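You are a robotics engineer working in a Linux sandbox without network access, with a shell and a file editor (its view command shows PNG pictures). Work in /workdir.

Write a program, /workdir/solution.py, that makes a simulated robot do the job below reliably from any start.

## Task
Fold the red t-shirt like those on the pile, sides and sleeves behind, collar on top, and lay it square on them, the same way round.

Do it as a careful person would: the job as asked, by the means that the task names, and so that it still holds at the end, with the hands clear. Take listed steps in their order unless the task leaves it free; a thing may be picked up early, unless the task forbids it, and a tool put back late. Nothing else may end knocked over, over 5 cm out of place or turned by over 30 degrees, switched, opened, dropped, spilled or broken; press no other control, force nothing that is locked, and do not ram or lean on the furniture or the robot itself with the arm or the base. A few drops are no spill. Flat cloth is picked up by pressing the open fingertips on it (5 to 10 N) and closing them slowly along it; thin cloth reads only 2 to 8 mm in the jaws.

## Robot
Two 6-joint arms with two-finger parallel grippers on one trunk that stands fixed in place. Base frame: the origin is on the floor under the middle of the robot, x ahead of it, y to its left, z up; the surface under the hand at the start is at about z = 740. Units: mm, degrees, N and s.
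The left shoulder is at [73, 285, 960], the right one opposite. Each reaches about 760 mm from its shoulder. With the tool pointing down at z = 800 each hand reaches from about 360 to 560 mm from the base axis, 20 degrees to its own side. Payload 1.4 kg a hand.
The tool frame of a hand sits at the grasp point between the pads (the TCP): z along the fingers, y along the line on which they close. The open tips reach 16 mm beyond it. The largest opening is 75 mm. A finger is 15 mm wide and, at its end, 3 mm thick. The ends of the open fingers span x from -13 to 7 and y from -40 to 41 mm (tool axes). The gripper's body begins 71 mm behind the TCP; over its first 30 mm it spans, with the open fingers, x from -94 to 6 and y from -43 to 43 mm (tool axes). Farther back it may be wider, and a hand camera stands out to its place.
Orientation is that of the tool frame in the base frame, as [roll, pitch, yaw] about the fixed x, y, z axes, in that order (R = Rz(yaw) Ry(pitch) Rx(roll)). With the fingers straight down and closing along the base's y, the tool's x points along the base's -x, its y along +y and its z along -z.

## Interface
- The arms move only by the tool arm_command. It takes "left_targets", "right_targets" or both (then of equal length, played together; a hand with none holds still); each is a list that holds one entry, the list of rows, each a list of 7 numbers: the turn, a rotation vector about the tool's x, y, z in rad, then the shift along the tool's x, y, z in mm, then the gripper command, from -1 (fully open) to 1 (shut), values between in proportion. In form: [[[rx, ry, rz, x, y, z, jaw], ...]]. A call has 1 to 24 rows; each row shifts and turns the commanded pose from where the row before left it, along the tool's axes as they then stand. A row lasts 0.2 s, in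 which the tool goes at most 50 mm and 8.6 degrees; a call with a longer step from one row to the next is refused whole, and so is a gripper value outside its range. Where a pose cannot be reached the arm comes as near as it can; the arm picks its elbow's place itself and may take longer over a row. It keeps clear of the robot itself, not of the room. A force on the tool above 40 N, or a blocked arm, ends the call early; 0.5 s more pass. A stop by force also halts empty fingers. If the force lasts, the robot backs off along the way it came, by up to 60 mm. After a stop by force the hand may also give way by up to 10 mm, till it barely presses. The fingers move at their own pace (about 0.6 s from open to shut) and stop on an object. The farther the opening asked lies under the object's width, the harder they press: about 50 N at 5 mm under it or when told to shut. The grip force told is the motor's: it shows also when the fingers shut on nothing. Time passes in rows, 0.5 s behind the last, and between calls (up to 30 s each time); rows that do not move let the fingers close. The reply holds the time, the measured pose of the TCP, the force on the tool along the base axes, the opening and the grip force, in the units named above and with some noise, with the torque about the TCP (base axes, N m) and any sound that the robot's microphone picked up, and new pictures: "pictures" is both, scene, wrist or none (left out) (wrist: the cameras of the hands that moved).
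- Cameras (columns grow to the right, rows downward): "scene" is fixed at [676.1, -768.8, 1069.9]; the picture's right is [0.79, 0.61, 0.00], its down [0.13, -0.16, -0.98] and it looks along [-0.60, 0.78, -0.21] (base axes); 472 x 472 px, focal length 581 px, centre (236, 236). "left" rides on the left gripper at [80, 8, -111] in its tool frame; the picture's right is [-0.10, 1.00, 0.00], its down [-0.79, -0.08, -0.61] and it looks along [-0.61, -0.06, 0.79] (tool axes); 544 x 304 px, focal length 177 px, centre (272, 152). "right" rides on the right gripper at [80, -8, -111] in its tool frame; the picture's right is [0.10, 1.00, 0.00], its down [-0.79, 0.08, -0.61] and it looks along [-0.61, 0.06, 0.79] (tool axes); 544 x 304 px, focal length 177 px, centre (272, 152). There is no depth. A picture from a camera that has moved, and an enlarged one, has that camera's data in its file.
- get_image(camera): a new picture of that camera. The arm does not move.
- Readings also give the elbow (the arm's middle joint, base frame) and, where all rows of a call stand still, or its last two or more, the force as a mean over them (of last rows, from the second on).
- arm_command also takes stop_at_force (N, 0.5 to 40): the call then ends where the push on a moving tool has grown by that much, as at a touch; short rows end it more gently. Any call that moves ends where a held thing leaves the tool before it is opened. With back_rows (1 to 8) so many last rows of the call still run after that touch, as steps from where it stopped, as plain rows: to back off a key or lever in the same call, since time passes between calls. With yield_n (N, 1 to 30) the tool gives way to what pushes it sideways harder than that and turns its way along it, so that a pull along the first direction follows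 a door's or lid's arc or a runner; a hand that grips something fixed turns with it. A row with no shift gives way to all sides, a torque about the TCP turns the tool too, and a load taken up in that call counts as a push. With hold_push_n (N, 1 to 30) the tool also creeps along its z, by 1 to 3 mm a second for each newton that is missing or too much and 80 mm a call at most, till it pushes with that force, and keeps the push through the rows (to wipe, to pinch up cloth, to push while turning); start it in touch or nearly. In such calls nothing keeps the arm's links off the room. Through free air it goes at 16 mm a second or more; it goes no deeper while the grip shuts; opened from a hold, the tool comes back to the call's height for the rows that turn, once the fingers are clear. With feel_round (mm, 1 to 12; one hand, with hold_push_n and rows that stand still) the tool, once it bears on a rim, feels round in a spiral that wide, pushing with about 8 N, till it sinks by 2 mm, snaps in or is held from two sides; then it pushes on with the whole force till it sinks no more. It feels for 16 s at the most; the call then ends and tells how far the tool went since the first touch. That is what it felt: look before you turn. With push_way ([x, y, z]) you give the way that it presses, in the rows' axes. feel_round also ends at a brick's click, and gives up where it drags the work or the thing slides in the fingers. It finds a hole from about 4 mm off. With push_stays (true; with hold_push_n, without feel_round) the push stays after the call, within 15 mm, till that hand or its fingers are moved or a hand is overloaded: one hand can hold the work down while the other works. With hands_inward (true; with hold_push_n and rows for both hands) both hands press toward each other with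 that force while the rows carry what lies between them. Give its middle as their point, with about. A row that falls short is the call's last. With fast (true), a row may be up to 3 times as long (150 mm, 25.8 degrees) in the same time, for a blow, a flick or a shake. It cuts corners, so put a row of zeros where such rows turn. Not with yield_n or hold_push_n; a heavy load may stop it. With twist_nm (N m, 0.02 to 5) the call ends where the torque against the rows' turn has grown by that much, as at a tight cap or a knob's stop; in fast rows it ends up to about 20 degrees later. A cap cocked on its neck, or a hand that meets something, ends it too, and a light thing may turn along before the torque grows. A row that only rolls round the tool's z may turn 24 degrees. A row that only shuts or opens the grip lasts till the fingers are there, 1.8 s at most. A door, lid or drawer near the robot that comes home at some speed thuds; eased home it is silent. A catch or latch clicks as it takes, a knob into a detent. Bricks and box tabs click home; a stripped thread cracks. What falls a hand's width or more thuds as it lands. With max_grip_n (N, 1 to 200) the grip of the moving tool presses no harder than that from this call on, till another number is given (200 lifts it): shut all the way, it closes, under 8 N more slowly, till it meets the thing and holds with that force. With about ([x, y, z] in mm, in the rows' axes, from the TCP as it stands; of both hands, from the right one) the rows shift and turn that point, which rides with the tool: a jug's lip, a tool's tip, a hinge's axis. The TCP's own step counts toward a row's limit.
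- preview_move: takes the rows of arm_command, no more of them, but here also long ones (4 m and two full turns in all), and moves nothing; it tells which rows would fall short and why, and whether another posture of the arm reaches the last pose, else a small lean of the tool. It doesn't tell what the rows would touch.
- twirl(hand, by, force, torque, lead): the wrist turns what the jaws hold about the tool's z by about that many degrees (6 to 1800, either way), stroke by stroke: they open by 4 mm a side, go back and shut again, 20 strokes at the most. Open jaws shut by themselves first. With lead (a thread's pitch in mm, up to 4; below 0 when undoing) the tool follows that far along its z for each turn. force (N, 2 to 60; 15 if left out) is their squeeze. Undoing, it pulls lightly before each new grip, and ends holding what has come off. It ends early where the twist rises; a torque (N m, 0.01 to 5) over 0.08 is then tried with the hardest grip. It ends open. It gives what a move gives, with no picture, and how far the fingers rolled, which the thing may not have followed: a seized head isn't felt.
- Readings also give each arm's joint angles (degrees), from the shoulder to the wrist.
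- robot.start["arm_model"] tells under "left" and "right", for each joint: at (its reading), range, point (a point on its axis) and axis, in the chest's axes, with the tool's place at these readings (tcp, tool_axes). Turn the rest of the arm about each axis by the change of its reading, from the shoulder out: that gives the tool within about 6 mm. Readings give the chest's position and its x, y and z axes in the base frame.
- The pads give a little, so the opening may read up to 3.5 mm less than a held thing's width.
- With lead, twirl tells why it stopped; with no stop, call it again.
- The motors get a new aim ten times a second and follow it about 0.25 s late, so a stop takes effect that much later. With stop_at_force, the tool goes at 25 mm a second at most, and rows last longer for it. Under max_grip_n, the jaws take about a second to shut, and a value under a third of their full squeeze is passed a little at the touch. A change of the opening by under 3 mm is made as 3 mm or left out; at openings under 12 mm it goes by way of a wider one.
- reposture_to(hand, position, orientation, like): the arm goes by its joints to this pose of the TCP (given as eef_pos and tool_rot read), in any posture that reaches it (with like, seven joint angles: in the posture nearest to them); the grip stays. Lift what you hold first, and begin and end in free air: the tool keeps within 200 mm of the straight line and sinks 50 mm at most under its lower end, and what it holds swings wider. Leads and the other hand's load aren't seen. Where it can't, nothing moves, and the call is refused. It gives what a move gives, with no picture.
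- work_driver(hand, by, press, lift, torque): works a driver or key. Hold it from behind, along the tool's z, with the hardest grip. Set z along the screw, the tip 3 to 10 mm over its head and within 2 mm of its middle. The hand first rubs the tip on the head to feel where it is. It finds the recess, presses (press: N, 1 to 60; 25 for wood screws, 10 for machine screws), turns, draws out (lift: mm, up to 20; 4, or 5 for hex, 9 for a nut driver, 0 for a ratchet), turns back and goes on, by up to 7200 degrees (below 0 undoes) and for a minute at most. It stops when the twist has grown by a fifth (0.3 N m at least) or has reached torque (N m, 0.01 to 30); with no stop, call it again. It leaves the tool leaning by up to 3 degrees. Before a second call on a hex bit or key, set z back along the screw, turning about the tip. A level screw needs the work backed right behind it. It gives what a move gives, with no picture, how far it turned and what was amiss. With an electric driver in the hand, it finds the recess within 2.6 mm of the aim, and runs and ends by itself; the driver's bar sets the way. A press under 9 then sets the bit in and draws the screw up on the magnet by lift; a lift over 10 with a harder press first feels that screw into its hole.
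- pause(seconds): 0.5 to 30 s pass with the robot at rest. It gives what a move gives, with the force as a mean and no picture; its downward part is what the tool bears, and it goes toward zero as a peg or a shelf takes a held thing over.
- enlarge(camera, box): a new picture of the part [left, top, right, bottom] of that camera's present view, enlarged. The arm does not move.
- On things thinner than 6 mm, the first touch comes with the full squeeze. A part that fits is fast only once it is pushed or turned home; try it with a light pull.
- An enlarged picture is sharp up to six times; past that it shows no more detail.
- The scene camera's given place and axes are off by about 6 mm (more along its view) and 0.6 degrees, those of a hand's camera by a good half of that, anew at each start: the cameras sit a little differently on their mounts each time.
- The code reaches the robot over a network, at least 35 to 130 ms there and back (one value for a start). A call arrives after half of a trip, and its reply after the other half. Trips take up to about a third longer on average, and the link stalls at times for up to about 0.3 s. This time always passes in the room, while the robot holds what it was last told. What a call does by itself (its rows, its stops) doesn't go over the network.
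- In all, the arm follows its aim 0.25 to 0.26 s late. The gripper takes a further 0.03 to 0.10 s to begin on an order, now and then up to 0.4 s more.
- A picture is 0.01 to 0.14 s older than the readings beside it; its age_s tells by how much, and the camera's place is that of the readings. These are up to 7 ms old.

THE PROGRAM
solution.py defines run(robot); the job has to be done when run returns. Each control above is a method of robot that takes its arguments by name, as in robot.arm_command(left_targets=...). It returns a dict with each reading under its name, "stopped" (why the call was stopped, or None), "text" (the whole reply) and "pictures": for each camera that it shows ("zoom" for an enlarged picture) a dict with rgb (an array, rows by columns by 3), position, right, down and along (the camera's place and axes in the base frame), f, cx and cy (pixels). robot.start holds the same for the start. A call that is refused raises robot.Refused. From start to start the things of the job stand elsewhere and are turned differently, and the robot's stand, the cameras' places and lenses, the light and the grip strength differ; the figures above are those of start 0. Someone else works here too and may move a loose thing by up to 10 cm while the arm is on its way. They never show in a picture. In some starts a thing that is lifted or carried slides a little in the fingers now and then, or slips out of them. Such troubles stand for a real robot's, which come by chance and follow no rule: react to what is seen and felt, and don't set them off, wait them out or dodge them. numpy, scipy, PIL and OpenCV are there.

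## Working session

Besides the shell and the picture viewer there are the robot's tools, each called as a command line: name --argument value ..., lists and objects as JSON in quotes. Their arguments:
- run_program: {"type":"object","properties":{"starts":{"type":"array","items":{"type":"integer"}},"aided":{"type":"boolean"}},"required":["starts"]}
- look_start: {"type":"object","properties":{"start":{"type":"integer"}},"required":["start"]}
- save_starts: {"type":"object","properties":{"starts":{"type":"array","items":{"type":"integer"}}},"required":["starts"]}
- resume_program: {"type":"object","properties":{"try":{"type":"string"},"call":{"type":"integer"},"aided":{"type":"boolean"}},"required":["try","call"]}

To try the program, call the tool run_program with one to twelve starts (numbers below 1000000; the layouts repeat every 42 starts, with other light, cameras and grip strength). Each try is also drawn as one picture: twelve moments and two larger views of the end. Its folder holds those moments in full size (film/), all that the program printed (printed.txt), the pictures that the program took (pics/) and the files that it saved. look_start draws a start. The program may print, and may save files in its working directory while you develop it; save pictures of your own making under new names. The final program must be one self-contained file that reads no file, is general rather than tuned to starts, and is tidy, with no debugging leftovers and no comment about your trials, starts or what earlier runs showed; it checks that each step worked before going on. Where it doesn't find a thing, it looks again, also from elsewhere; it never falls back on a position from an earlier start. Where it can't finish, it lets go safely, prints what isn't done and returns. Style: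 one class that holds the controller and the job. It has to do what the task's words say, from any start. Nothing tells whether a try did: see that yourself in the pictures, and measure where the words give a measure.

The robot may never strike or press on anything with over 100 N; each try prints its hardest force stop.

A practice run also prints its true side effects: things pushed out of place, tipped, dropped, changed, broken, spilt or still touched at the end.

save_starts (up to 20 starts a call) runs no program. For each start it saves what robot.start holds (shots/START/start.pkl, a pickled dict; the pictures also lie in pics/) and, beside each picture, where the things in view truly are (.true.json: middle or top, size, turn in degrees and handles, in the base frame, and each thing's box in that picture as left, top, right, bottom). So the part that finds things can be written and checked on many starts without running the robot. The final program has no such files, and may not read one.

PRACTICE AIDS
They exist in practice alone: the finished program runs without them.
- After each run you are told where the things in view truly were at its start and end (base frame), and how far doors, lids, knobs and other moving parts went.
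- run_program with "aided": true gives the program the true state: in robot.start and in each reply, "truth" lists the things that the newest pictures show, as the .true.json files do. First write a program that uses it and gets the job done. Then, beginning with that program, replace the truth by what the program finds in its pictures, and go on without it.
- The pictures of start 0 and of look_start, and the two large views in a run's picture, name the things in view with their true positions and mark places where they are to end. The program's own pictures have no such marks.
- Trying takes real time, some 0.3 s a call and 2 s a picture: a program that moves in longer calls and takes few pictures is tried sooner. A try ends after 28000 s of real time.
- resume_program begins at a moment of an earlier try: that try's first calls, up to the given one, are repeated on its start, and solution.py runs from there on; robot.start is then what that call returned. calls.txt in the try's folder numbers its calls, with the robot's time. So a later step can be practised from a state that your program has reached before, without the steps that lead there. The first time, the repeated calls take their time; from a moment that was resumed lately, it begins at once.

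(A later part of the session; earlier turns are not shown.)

```bash
cd /workdir/runs; cat > ../tools/l23.py <<'E'
import sys,re
for s in sys.argv[2:]:
    L=open(f'/workdir/runs/{sys.argv[1]}_start{s}/log.txt').read().split('\n'); print('==',s,L[0][6:])
    for i,l in enumerate(L):
        l=re.sub(r', ',',',l)
        if re.search('misfit',l): print('  ',l.split(' [[')[0][:60],L[i+1][4:] if re.search('collar|edges',L[i+1]) else '')
        elif re.search('SHORT|Setback|Error|stopped',l): print('  ',l[:150])
        elif ' box ' in l: print('  ',l[:110])
        elif re.search(r'lower [CSDT]\d',l):
            m=re.sub(r', ',',',L[i+1]).split(' ')[3]; h=re.sub(r', ',',',L[i-1]).split(' ')[3]; h=eval(h); m=eval(m)
            print('  ',l,'hang',h[:2],'sl',h[2][1],h[3][1],'land',m[:2])
E
python3 ../tools/l23.py 023 169 170 171 172 173 174 175 176 177 178 179 180
```

```text
== 169 (93, 2, 'C15 S0 D45 C15', 40)
   148 first neck [0,9] 31.1 misfit 0.48 
   195 flat neck [6,0] 16.6 misfit 0.86 flat collar 0.53
   235 strip neck [-9,-14] 10.5 misfit 0.50 strip edges [76 72 69 62 56 48 54 75] [111 116 118 119 125 134 143 151]
   256 strip neck [-11,-23] 4.3 misfit 0.63 strip edges [77 72 70 63 56 49  0  0] [111 116 120 123 129 137 146   0]
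   284 lower C15 hang [[90, 131, 53], [90, -49, 30]] sl -33 6 land [[50, 128, -37], [54, -88, 17]]
   286 upper C15 box [[-86,136,-21],[-110,-96,13],[58,-96,36],[49,138,-26]] 841.0
   294 lower S0 hang [[94, 111, 48], [74, -73, 27]] sl -36 -7 land [[74, 100, -26], [42, -115, 1]]
   297 upper S0 box [[-122,-95,16],[41,-125,-21],[74,108,-19],[-74,133,-23]] 841.0
   306 lower D45 hang [[115, 116, 45], [120, -79, 29]] sl -34 -5 land [[43, 118, -37], [47, -130, -37]]
   309 upper D45 box [[-99,82,9],[-109,-102,10],[51,-136,-37],[41,127,-30]] 838.0
   328 end box [[-110,-102,9],[51,-136,-37],[99,82,16],[-100,82,8]] 833.0 [3,0,-8]
   357 lower C15 hang [[4, 116, 31], [33, -27, 38]] sl -15 43 land [[-13, 105, -35], [2, -77, 19]]
   360 upper C15 box [[-152,116,-17],[-131,-106,-13],[57,-87,30],[74,64,34]] 830.0
   386 end box [[-153,115,-21],[-131,-106,-16],[64,-88,20],[86,60,8]] 818.0 [4,0,-8]
== 170 (96, -6, 'S0 D45 C15 S0', 20)
   157 first neck [1,12] 32.3 misfit 0.31 
   198 flat neck [-8,-1] 17.8 misfit 1.02 flat collar 0.19
   234 strip neck [-7,17] 16.7 misfit 0.14 strip edges [ 89  89  91  92  96 100 108 115] [ 86  84  83  81  82  82 105 142]
   258 lower S0 hang [[57, 3, 35], [63, -43, 39]] sl 0 82 land [[52, 10, 10], [49, -69, 28]]
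   261 upper S0 box [[-115,77,21],[-113,-94,27],[45,-93,3],[43,86,35]] 835.0
   270 lower D45 hang [[84, -11, 28], [110, -53, 34]] sl -18 32 land [[59, -7, 14], [53, -76, 27]]
   272 upper D45 box [[-113,75,17],[-110,-105,20],[60,-98,-1],[41,87,34]] 834.0
   281 lower C15 hang [[52, -12, 29], [70, -60, 37]] sl -21 5 land [[58, -5, 20], [53, -69, 27]]
   284 upper C15 box [[-114,76,14],[-110,-108,19],[58,-95,0],[40,86,35]] 834.0
   298 end box [[-114,75,13],[-110,-108,19],[111,-66,23],[100,80,16]] 829.0 [-2,2,-8]
   323 lower S0 hang [[-8, 78, 20], [20, -60, 45]] sl -21 72 land [[-19, 90, 4], [-7, -70, 33]]
   326 upper S0 box [[-149,100,9],[-138,-107,-9],[67,-70,21],[56,77,27]] 836.0
   352 end box [[-153,98,2],[-137,-105,-8],[67,-73,16],[75,74,4]] 820.0 [-1,2,-8]
== 171 (93, -6, 'D45 C15 S0 D45', 40)
   173 first neck [0,-7] 34.2 misfit 0.28 
   215 flat neck [-9,15] 13.3 misfit 1.51 flat collar 0.15
   254 flat neck [4,-25] 29.2 misfit 1.02 flat collar 0.14
   294 strip neck [-9,5] 30.0 misfit 0.15 strip edges [ 96  99  98  95  94 104 119 133] [80 80 81 81 83 85 87 87]
   322 strip neck [-28,21] 1.8 misfit 0.21 strip edges [93 95 92 85 78 69 62  0] [ 80  82  86  94 106 128  34   0]
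   358 lower D45 hang [[86, 14, 48], [89, -39, 31]] sl 3 -12 land [[60, 23, 16], [63, -56, 19]]
   361 upper D45 box [[-109,100,13],[-116,-88,18],[62,-85,11],[58,107,-1]] 832.0
   369 lower C15 hang [[42, 6, 43], [52, -45, 28]] sl -11 -13 land [[48, 15, 14], [49, -52, 16]]
   372 upper C15 box [[-111,101,16],[-121,-87,26],[50,-84,12],[54,101,4]] 831.0
   380 lower S0 hang [[21, 4, 43], [38, -43, 27]] sl -13 -9 land [[43, 20, 7], [41, -46, 16]]
   382 upper S0 box [[-110,104,19],[-120,-89,16],[51,-87,33],[49,96,9]] 831.0
   402 end box [[-111,104,18],[-121,-89,14],[85,-77,17],[108,78,22]] 825.0 [0,0,-8]
   429 lower D45 hang [[61, 99, 12], [54, -58, 21]] sl -7 105 land [[-6, 103, -37], [13, -62, 14]]
   432 upper D45 box [[-145,117,-12],[-147,-98,13],[47,-80,34],[32,96,8]] 825.0
   458 end box [[-146,116,-19],[-147,-99,4],[68,-68,17],[29,99,8]] 815.0 [0,-1,-8]
== 172 (96, 2, 'C15 D45 S0 C15', 55)
   156 first neck [2,7] 30.1 misfit 0.20 
   195 flat neck [-7,-5] 17.4 misfit 0.89 flat collar 0.13
   232 strip neck [-9,17] 17.6 misfit 0.14 strip edges [ 98 100 100 107 110 121 133 144] [ 84  84  81  78  77  75  72 119]
   259 lower C15 hang [[89, 81, 43], [80, -53, 39]] sl -45 -14 land [[53, 111, -37], [40, -97, 12]]
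   262 upper C15 box [[-112,-108,18],[56,-88,31],[55,121,-37],[-92,116,11]] 833.0
   270 lower D45 hang [[107, 79, 38], [111, -71, 40]] sl -15 -8 land [[87, 87, 4], [61, -120, -22]]
   273 upper D45 box [[-103,-114,-5],[57,-139,-31],[86,95,13],[-76,106,18]] 834.0
   281 lower S0 hang [[57, 77, 34], [67, -74, 40]] sl -10 -7 land [[65, 70, 9], [38, -113, -25]]
   284 upper S0 box [[-109,-116,-21],[39,-132,-36],[76,84,17],[-86,109,13]] 833.0
   302 end box [[-109,-117,-21],[40,-130,-36],[107,89,17],[-85,110,11]] 820.0 [2,2,-8]
     stopped again stopped in row 10 (right hand): the held thing left the tool; the commanded pose is now the measured one
   329 lower C15 hang [[28, 86, 55], [4, -100, 41]] sl -34 60 land [[-89, 123, -37], [-20, -92, 1]]
   332 upper C15 box [[-159,131,-10],[-134,-104,-26],[76,-51,8],[80,74,36]] 831.0
   357 end box [[-161,132,-13],[-134,-104,-28],[83,-51,4],[87,83,3]] 819.0 [3,2,-8]
== 173 (93, 2, 'S0 C15 D45 S0', 40)
   154 first neck [-6,-1] 34.1 misfit 0.44 
   198 flat neck [-2,2] 16.7 misfit 1.86 flat collar 0.80
   242 flat neck [17,33] 13.3 misfit 1.99 flat collar 0.18
   276 strip neck [-21,-30] 5.5 misfit 0.38 strip edges [59 52 46 38 33 23 30 32] [136 138 139 146 156 170 182 199]
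   304 strip neck [-15,-34] -2.6 misfit 0.32 strip edges [61 57 53 48 41 33 28 23] [136 139 139 146 156 172  94   0]
   334 lower S0 hang [[66, 41, 65], [62, -34, 41]] sl -53 90 land [[31, 95, 22], [58, -88, 8]]
   337 upper S0 box [[-112,92,18],[-98,-117,9],[56,-105,-4],[58,103,14]] 845.0
   346 lower C15 hang [[66, 29, 60], [84, -61, 38]] sl -39 81 land [[34, 101, 13], [55, -79, 11]]
   348 upper C15 box [[-106,108,12],[-105,-114,10],[67,-89,14],[59,101,13]] 847.0
   358 lower D45 hang [[105, 17, 63], [117, -62, 37]] sl -30 79 land [[26, 138, -37], [65, -80, 17]]
   360 upper D45 box [[-109,111,1],[-101,-108,20],[59,-107,-4],[25,143,-28]] 845.0
   375 end box [[-108,110,2],[-101,-108,19],[105,-96,50],[109,78,18]] 833.0 [3,3,-8]
   400 lower S0 hang [[-19, 152, 82], [-28, -92, 43]] sl -99 33 land [[-90, 145, -37], [-63, -99, -3]]
   403 upper S0 box [[-154,118,-19],[-104,-133,-37],[69,-104,40],[83,64,31]] 831.0
   426 end box [[-153,118,-22],[-112,-133,-37],[82,-107,18],[89,73,14]] 825.0 [3,3,-8]
== 174 (96, -6, 'D45 S0 C15 D45', 20)
   154 first neck [-2,4] 33.2 misfit 0.47 
   204 flat neck [-7,-4] 18.5 misfit 1.10 flat collar 0.19
   247 strip neck [-10,-9] 20.5 misfit 0.12 strip edges [100  97  98 100 100 105 113 124] [ 76  76  76  77  79  82  86 120]
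     stopped drag stopped in row 9 (right hand): the held thing left the tool; the commanded pose is now the measured one
   275 strip neck [-27,27] -1.6 misfit 0.18 strip edges [93 95 96 94 92 86  0  0] [ 70  74  80  89  98 109   0   0]
   301 lower D45 hang [[103, 97, 43], [114, -93, 34]] sl -7 -34 land [[38, 147, -37], [66, -113, -36]]
   304 upper D45 box [[-111,103,6],[-98,-118,-8],[69,-107,-25],[36,158,-37]] 835.0
   312 lower S0 hang [[55, 98, 35], [59, -113, 29]] sl -8 -27 land [[8, 132, -37], [33, -101, -35]]
   314 upper S0 box [[-129,98,2],[-111,-127,2],[52,-94,20],[10,143,-37]] 835.0
   323 lower C15 hang [[65, 95, 37], [78, -103, 28]] sl -3 -25 land [[9, 141, -37], [44, -105, -37]]
   326 upper C15 box [[-127,108,5],[-113,-126,-13],[48,-111,-28],[9,153,-37]] 837.0
   340 end box [[-130,107,3],[-112,-126,-12],[95,-89,9],[116,75,20]] 812.0 [4,2,-8]
   369 lower D45 hang [[-21, 96, 30], [69, -99, 31]] sl 6 52 land [[-18, 92, -7], [-25, -93, -37]]
   372 upper D45 box [[-144,-88,-7],[55,-96,29],[52,69,26],[-138,115,-14]] 828.0
   394 end box [[-140,117,-10],[-139,-93,-5],[74,-86,14],[58,72,29]] 822.0 [4,2,-8]
== 175 (93, -6, 'C15 T15 S0 C15', 40)
   157 first neck [2,0] 35.1 misfit 0.30 
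   197 flat neck [-7,-1] 17.8 misfit 1.18 flat collar 0.17
   231 strip neck [-7,16] 17.2 misfit 0.12 strip edges [ 84  83  86  86  87  94 111 124] [83 83 81 79 79 80 81 97]
   263 lower C15 hang [[77, 74, 39], [52, -24, 44]] sl 3 -13 land [[63, 83, 4], [49, -37, 15]]
   266 upper C15 box [[-103,75,14],[-114,-91,14],[48,-100,3],[65,88,12]] 839.0
   275 lower T15 hang [[80, 42, 37], [60, -38, 46]] sl -8 -19 land [[65, 61, 4], [41, -52, 19]]
   278 upper T15 box [[-110,73,16],[-121,-92,20],[39,-105,-2],[71,83,4]] 839.0
   286 lower S0 hang [[61, 57, 32], [38, -33, 39]] sl -10 -17 land [[62, 67, 5], [40, -61, 16]]
   288 upper S0 box [[-109,71,28],[-118,-96,12],[35,-108,-14],[66,77,4]] 840.0
   308 end box [[-110,71,28],[-118,-96,12],[98,-69,14],[102,83,15]] 825.0 [1,4,-8]
   328 lower C15 hang [[-29, 67, 16], [21, -87, 41]] sl -53 53 land [[-30, 79, 4], [2, -95, 3]]
   331 upper C15 box [[-121,128,-4],[-149,-84,2],[46,-75,28],[64,54,30]] 833.0
   363 end box [[-117,133,-10],[-150,-83,-6],[61,-69,20],[50,77,13]] 826.0 [1,4,-8]
== 176 (96, 2, 'S0 T15 C15 S0', 55)
   160 first neck [-1,1] 32.0 misfit 0.47 
   206 flat neck [9,3] 15.8 misfit 1.59 flat collar 0.49
   252 flat neck [-4,-7] 20.0 misfit 1.59 flat collar 0.90
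   287 strip neck [123,-123] 72.6 misfit 1.51 strip edges [ 89 152 179 204 211   0   0   0] [52 45 30 14  0  0  0  0]
   313 strip neck [7,-85] 61.2 misfit 0.58 strip edges [170 162 149   0   0   0   0   0] [170 183 142  97   0   0   0   0]
       raise Setback(f"the {hand} hand cannot pinch at {tip.round()}")
   core.Setback: the left hand cannot pinch at [ 330. -323.  752.]
== 177 (93, 2, 'D45 T15 C15 D45', 20)
   157 first neck [5,10] 31.2 misfit 0.43 
   201 flat neck [-9,1] 17.3 misfit 1.17 flat collar 0.17
   251 strip neck [-5,18] 17.8 misfit 0.16 strip edges [ 96  96  95  98 101 111 139 160] [ 76  75  74  74  75  74  85 105]
   275 strip neck [-20,17] 2.7 misfit 0.15 strip edges [98 98 98 99 97 94  0  0] [74 72 70 75 82 93  0  0]
   301 lower D45 hang [[136, 68, 49], [129, -42, 33]] sl 18 -27 land [[75, 51, 6], [73, -18, 22]]
   304 upper D45 box [[-113,-75,13],[49,-86,22],[67,97,9],[-97,97,12]] 836.0
   313 lower T15 hang [[47, 5, 37], [84, -31, 31]] sl 16 -27 land [[56, 17, 16], [64, -23, 16]]
   316 upper T15 box [[-113,-75,17],[51,-86,22],[64,95,4],[-105,97,20]] 833.0
   324 lower C15 hang [[51, 11, 38], [75, -34, 26]] sl 20 -10 land [[53, 14, 14], [60, -27, 15]]
   327 upper C15 box [[-115,-81,10],[54,-83,24],[62,89,4],[-108,94,19]] 836.0
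   341 end box [[-109,-80,18],[99,-69,14],[111,80,19],[-105,94,12]] 825.0 [1,2,-8]
   368 lower D45 hang [[33, 68, 8], [60, -110, 29]] sl 14 108 land [[24, 95, 2], [4, -120, -31]]
   371 upper D45 box [[-115,138,-22],[-140,-112,-5],[58,-76,22],[23,97,-1]] 826.0
   398 end box [[-142,-111,-2],[9,-128,-28],[22,97,-2],[-116,135,-24]] 818.0 [1,2,-8]
== 178 (96, -6, 'C15 S0 T15 C15', 40)
   156 first neck [-2,4] 32.6 misfit 0.36 
   202 flat neck [-6,-4] 16.6 misfit 1.37 flat collar 0.17
   236 strip neck [-11,-3] 21.7 misfit 0.15 strip edges [103 101 102 111 117 134 157 158] [74 69 69 65 64 63 59 55]
     stopped drag stopped in row 9 (right hand): the held thing left the tool; the commanded pose is now the measured one
   256 strip neck [-17,16] 0.5 misfit 0.33 strip edges [94 90 84 84 83 79  0  0] [ 82  84  89  97 105 118   0   0]
   290 lower C15 hang [[69, 12, 49], [88, -43, 26]] sl -25 9 land [[55, 50, 16], [66, -69, 23]]
   293 upper C15 box [[-103,-81,15],[56,-88,32],[59,106,-8],[-95,115,17]] 833.0
   301 lower S0 hang [[44, 19, 44], [70, -47, 23]] sl -34 -11 land [[57, 31, 6], [71, -58, 12]]
   304 upper S0 box [[-100,-92,13],[55,-89,31],[79,91,15],[-84,112,10]] 832.0
   312 lower T15 hang [[67, 14, 43], [95, -55, 30]] sl -30 -4 land [[68, 48, 25], [79, -52, 17]]
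   316 upper T15 box [[-92,-88,20],[55,-90,31],[70,105,-9],[-83,123,3]] 831.0
   329 end box [[-101,-80,20],[101,-82,5],[127,75,17],[-84,123,2]] 823.0 [3,0,-8]
   359 lower C15 hang [[45, -78, 234], [16, -50, 392]] sl -24 25 land [[-97, -63, 14], [-149, -50, 185]]
   362 upper C15 box [[-135,-68,-25],[50,-87,21],[83,60,4],[-140,92,-12]] 831.0
   387 end box [[-114,-89,10],[70,-75,5],[79,76,21],[-141,92,-17]] 817.0 [4,0,-8]
== 179 (93, -6, 'S0 C15 T15 S0', 55)
   150 first neck [-1,-9] 34.0 misfit 0.28 
   195 flat neck [7,2] 18.0 misfit 1.64 flat collar 0.68
   234 flat neck [-10,-4] 19.9 misfit 1.66 flat collar 0.56
   268 strip neck [-15,-21] 11.1 misfit 0.54 strip edges [77 75 69 63 57 48 46 39] [ 99 106 110 116 123 167 219 182]
   295 strip neck [-27,-10] -5.8 misfit 0.77 strip edges [71 72 72 69 65 58 45  0] [102 106 105 108 110 168  78   0]
   319 lower S0 hang [[96, 88, 93], [59, -61, 32]] sl 13 60 land [[63, 87, 6], [55, -66, 12]]
   322 upper S0 box [[-80,100,8],[-98,-81,22],[53,-96,28],[58,102,-7]] 852.0
   330 lower C15 hang [[74, 55, 81], [71, -65, 29]] sl -8 51 land [[29, 64, 12], [60, -82, 5]]
   333 upper C15 box [[-98,96,19],[-102,-101,15],[65,-92,4],[91,43,4]] 851.0
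   342 lower T15 hang [[70, 48, 80], [90, -70, 34]] sl -2 52 land [[20, 64, 20], [63, -78, 5]]
   345 upper T15 box [[-111,-86,22],[67,-90,5],[85,46,14],[-97,105,20]] 849.0
   366 end box [[-104,-94,11],[88,-97,20],[115,55,30],[-98,105,20]] 836.0 [-1,1,-8]
   412 lower S0 hang [[-33, 141, 80], [1, -88, 44]] sl -8 97 land [[-53, 132, -38], [-7, -83, 5]]
   415 upper S0 box [[-133,139,-5],[-139,-101,-14],[57,-102,25],[50,76,22]] 829.0
   447 end box [[-137,138,-3],[-144,-94,0],[83,-81,6],[63,77,21]] 816.0 [-1,1,-8]
== 180 (93, -6, 'C15 D45 T15 C15', 40)
   155 first neck [2,3] 35.2 misfit 0.29 
   196 flat neck [-4,-4] 16.7 misfit 1.18 flat collar 0.17
   235 strip neck [-8,23] 18.4 misfit 0.13 strip edges [101 104 111 114 117 128 136 145] [ 76  74  71  68  66  63  98 127]
   270 lower C15 hang [[79, 36, 33], [75, -52, 39]] sl 24 -6 land [[60, 80, 19], [33, -106, -1]]
   273 upper C15 box [[-124,-98,11],[32,-114,-10],[62,84,4],[-104,95,16]] 838.0
   282 lower D45 hang [[95, 38, 26], [114, -61, 41]] sl 21 -6 land [[68, 65, 22], [59, -83, 22]]
   285 upper D45 box [[-108,-99,24],[56,-103,4],[66,81,13],[-110,86,16]] 835.0
   294 lower T15 hang [[69, 30, 30], [85, -58, 39]] sl 18 1 land [[54, 53, 22], [46, -73, 21]]
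   297 upper T15 box [[-112,93,14],[-113,-99,32],[45,-100,5],[44,94,28]] 836.0
   313 end box [[-113,93,14],[-111,-98,32],[101,-62,26],[107,98,21]] 818.0 [-2,2,-8]
   338 lower C15 hang [[6, 72, 6], [18, -81, 49]] sl 19 107 land [[5, 68, 6], [-4, -75, 14]]
   341 upper C15 box [[-140,137,-14],[-122,-105,-12],[49,-76,41],[49,83,22]] 832.0
   368 end box [[-143,135,-25],[-124,-104,-20],[75,-51,19],[36,92,17]] 824.0 [-2,2,-8]
```

```bash
cd /workdir; python3 tools/ch.py 6 0.68 $(for s in 169 170 171 172 173 174 175 177 178 179 180; do ls runs/023_start$s/*_end.pkl; done)
```

```text
(no output)
```

View /workdir/view/m.jpg

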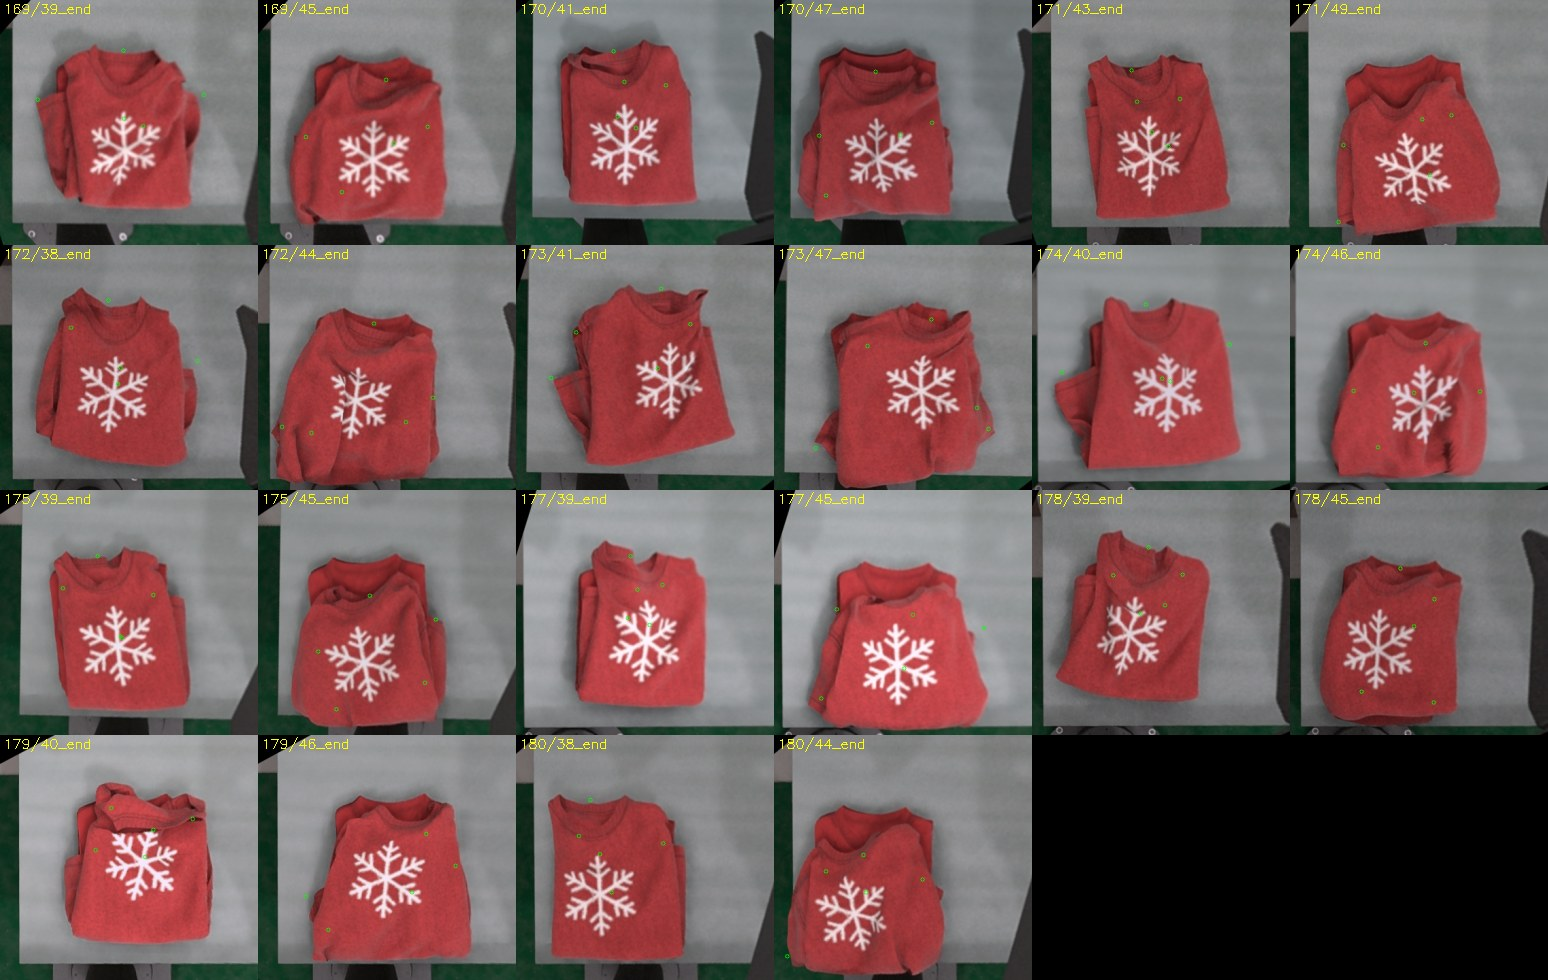

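```bash
cd /workdir; python3 tools/ch.py 5 0.57 $(for s in 169 170 171 172 173 174 175 176 177 178 179 180; do ls runs/023_start$s/*_flat.pkl; done); for s in 169 171 173 176 179 170 175; do echo == $s; grep -E "first neck|shake" runs/023_start$s/log.txt | cut -c1-150; done
```

```text
== 169
148 first neck [0, 9] 31.1 misfit 0.48 [[414, 139, 6], [119, 107, 14], [125, -192, 4], [115, 228, 6], [3, 3, 2]]
158 shake pinch l [59, 132, 25] slide [  2.   1. -13.] r 551 t 5.0 2.8 59.7
168 shake pinch r [60, -133, 21] slide [  2.   4. -14.] r 368 t 9.4 4.4 7.9
183 shake open l [67, 109, 21] slide [ -3. -21.  -6.] r 573 t 3.0 60.4 0.1
186 shake open r [15, -157, 18] slide [ -8. -15. -11.] r 364 t 2.9 59.8 0.3
== 171
173 first neck [0, -7] 34.2 misfit 0.28 [[425, 104, 12], [154, 103, 17], [96, -200, 5], [102, 245, 6], [2, 5, 2]]
184 shake pinch l [59, 132, 24] slide [ 2.  1. -9.] r 579 t 4.6 3.0 42.7
188 shake pinch r [60, -132, 20] slide [  3.   2. -15.] r 389 t 4.0 3.5 51.3
203 shake open l [68, 113, 23] slide [ -5. -22.  -6.] r 596 t 2.8 60.2 0.0
206 shake open r [2, -148, 18] slide [ -8. -18. -11.] r 376 t 2.8 59.9 0.6
223 shake pinch l [59, 132, 24] slide [ 2.  1. -9.] r 589 t 4.4 2.7 54.2
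227 shake pinch r [59, -130, 20] slide [  0.   1. -13.] r 343 t 3.8 3.0 54.2
242 shake open l [67, 127, 18] slide [  1. -18.  -1.] r 594 t 2.8 59.9 0.1
245 shake open r [95, -140, 17] slide [ -8. -18. -10.] r 375 t 2.8 60.2 0.8
== 173
154 first neck [-6, -1] 34.1 misfit 0.44 [[423, 118, 2], [145, 103, 18], [120, -207, 9], [102, 241, 8], [5, 2, 2]]
166 shake pinch l [60, 131, 25] slide [ -0.   3. -10.] r 588 t 4.9 3.3 57.5
170 shake pinch r [61, -133, 19] slide [  2.   1. -13.] r 387 t 3.6 3.6 57.1
185 shake open l [75, 106, 21] slide [ -1. -14.  -5.] r 609 t 2.8 60.0 0.2
188 shake open r [8, -152, 16] slide [ -9. -16.  -8.] r 381 t 2.8 59.4 0.1
210 shake pinch l [61, 134, 24] slide [ 2.  4. -7.] r 608 t 6.3 3.3 47.2
214 shake pinch r [60, -131, 18] slide [  2.  -0. -11.] r 370 t 4.2 3.0 57.6
230 shake open l [65, 132, 21] slide [ -2. -20.  -5.] r 610 t 2.8 60.0 0.6
232 shake open r [75, -134, 17] slide [-10. -15.  -8.] r 381 t 2.8 59.4 0.1
== 176
160 first neck [-1, 1] 32.0 misfit 0.47 [[428, 124, 4], [155, 108, 23], [118, -199, 3], [104, 236, 4], [3, 2, 2]]
170 shake pinch l [61, 133, 21] slide [  2.   1. -11.] r 573 t 4.5 2.9 59.6
179 shake pinch r [61, -133, 23] slide [  3.   5. -17.] r 382 t 8.4 3.5 59.6
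193 shake open l [66, 108, 23] slide [ -4. -17. -13.] r 596 t 2.8 60.2 0.6
196 shake open r [7, -155, 17] slide [-10. -15.  -8.] r 375 t 2.9 60.2 0.6
219 shake pinch l [61, 134, 25] slide [  2.   0. -15.] r 597 t 8.4 3.4 59.7
224 shake pinch r [58, -133, 20] slide [  4.   3. -13.] r 368 t 4.2 3.7 40.1
239 shake open l [50, 137, 18] slide [ -3. -22.  -6.] r 593 t 2.8 60.0 0.0
242 shake open r [68, -135, 14] slide [ -8. -14.  -7.] r 376 t 2.9 59.8 0.1
== 179
150 first neck [-1, -9] 34.0 misfit 0.28 [[426, 126, 2], [152, 103, 27], [100, -196, 4], [103, 241, 5], [0, 3, 2]]
159 shake pinch l [58, 131, 24] slide [  2.   1. -13.] r 594 t 5.0 3.0 42.1
168 shake pinch r [61, -134, 20] slide [  2.   4. -13.] r 397 t 8.4 3.5 46.8
183 shake open l [70, 114, 22] slide [ -1. -17.  -9.] r 608 t 2.8 59.5 0.0
186 shake open r [4, -144, 16] slide [-12. -19.  -7.] r 381 t 2.8 60.0 0.1
204 shake pinch l [60, 130, 25] slide [  0.  -1. -13.] r 611 t 5.0 2.5 60.0
208 shake pinch r [60, -131, 19] slide [  3.   2. -12.] r 375 t 3.8 3.8 52.3
223 shake open l [56, 132, 21] slide [  1. -19.  -7.] r 609 t 2.8 59.5 0.0
225 shake open r [68, -137, 18] slide [-13. -18.  -8.] r 385 t 2.8 59.8 0.0
== 170
157 first neck [1, 12] 32.3 misfit 0.31 [[431, 108, 4], [147, 105, 20], [117, -207, 3], [103, 239, 2], [4, 0, 2]]
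168 shake pinch l [60, 131, 24] slide [  2.  -1. -11.] r 549 t 4.8 3.4 55.0
172 shake pinch r [61, -134, 21] slide [  1.   1. -15.] r 368 t 4.1 4.2 37.9
186 shake open l [78, 121, 18] slide [  1. -18.  -3.] r 555 t 2.8 59.4 0.1
189 shake open r [22, -143, 19] slide [ -9. -14. -12.] r 354 t 2.8 59.4 0.0
== 175
157 first neck [2, 0] 35.1 misfit 0.30 [[430, 106, 3], [167, 100, 25], [107, -202, 6], [103, 243, 3], [7, 4, 2]]
166 shake pinch l [58, 132, 24] slide [ 2.  3. -8.] r 558 t 4.8 2.6 58.8
171 shake pinch r [60, -133, 20] slide [  1.   1. -16.] r 379 t 4.3 3.6 59.1
185 shake open l [73, 110, 18] slide [  0. -21.   0.] r 576 t 2.7 59.7 0.1
188 shake open r [0, -148, 18] slide [-10. -16. -12.] r 363 t 2.8 60.1 0.5
```

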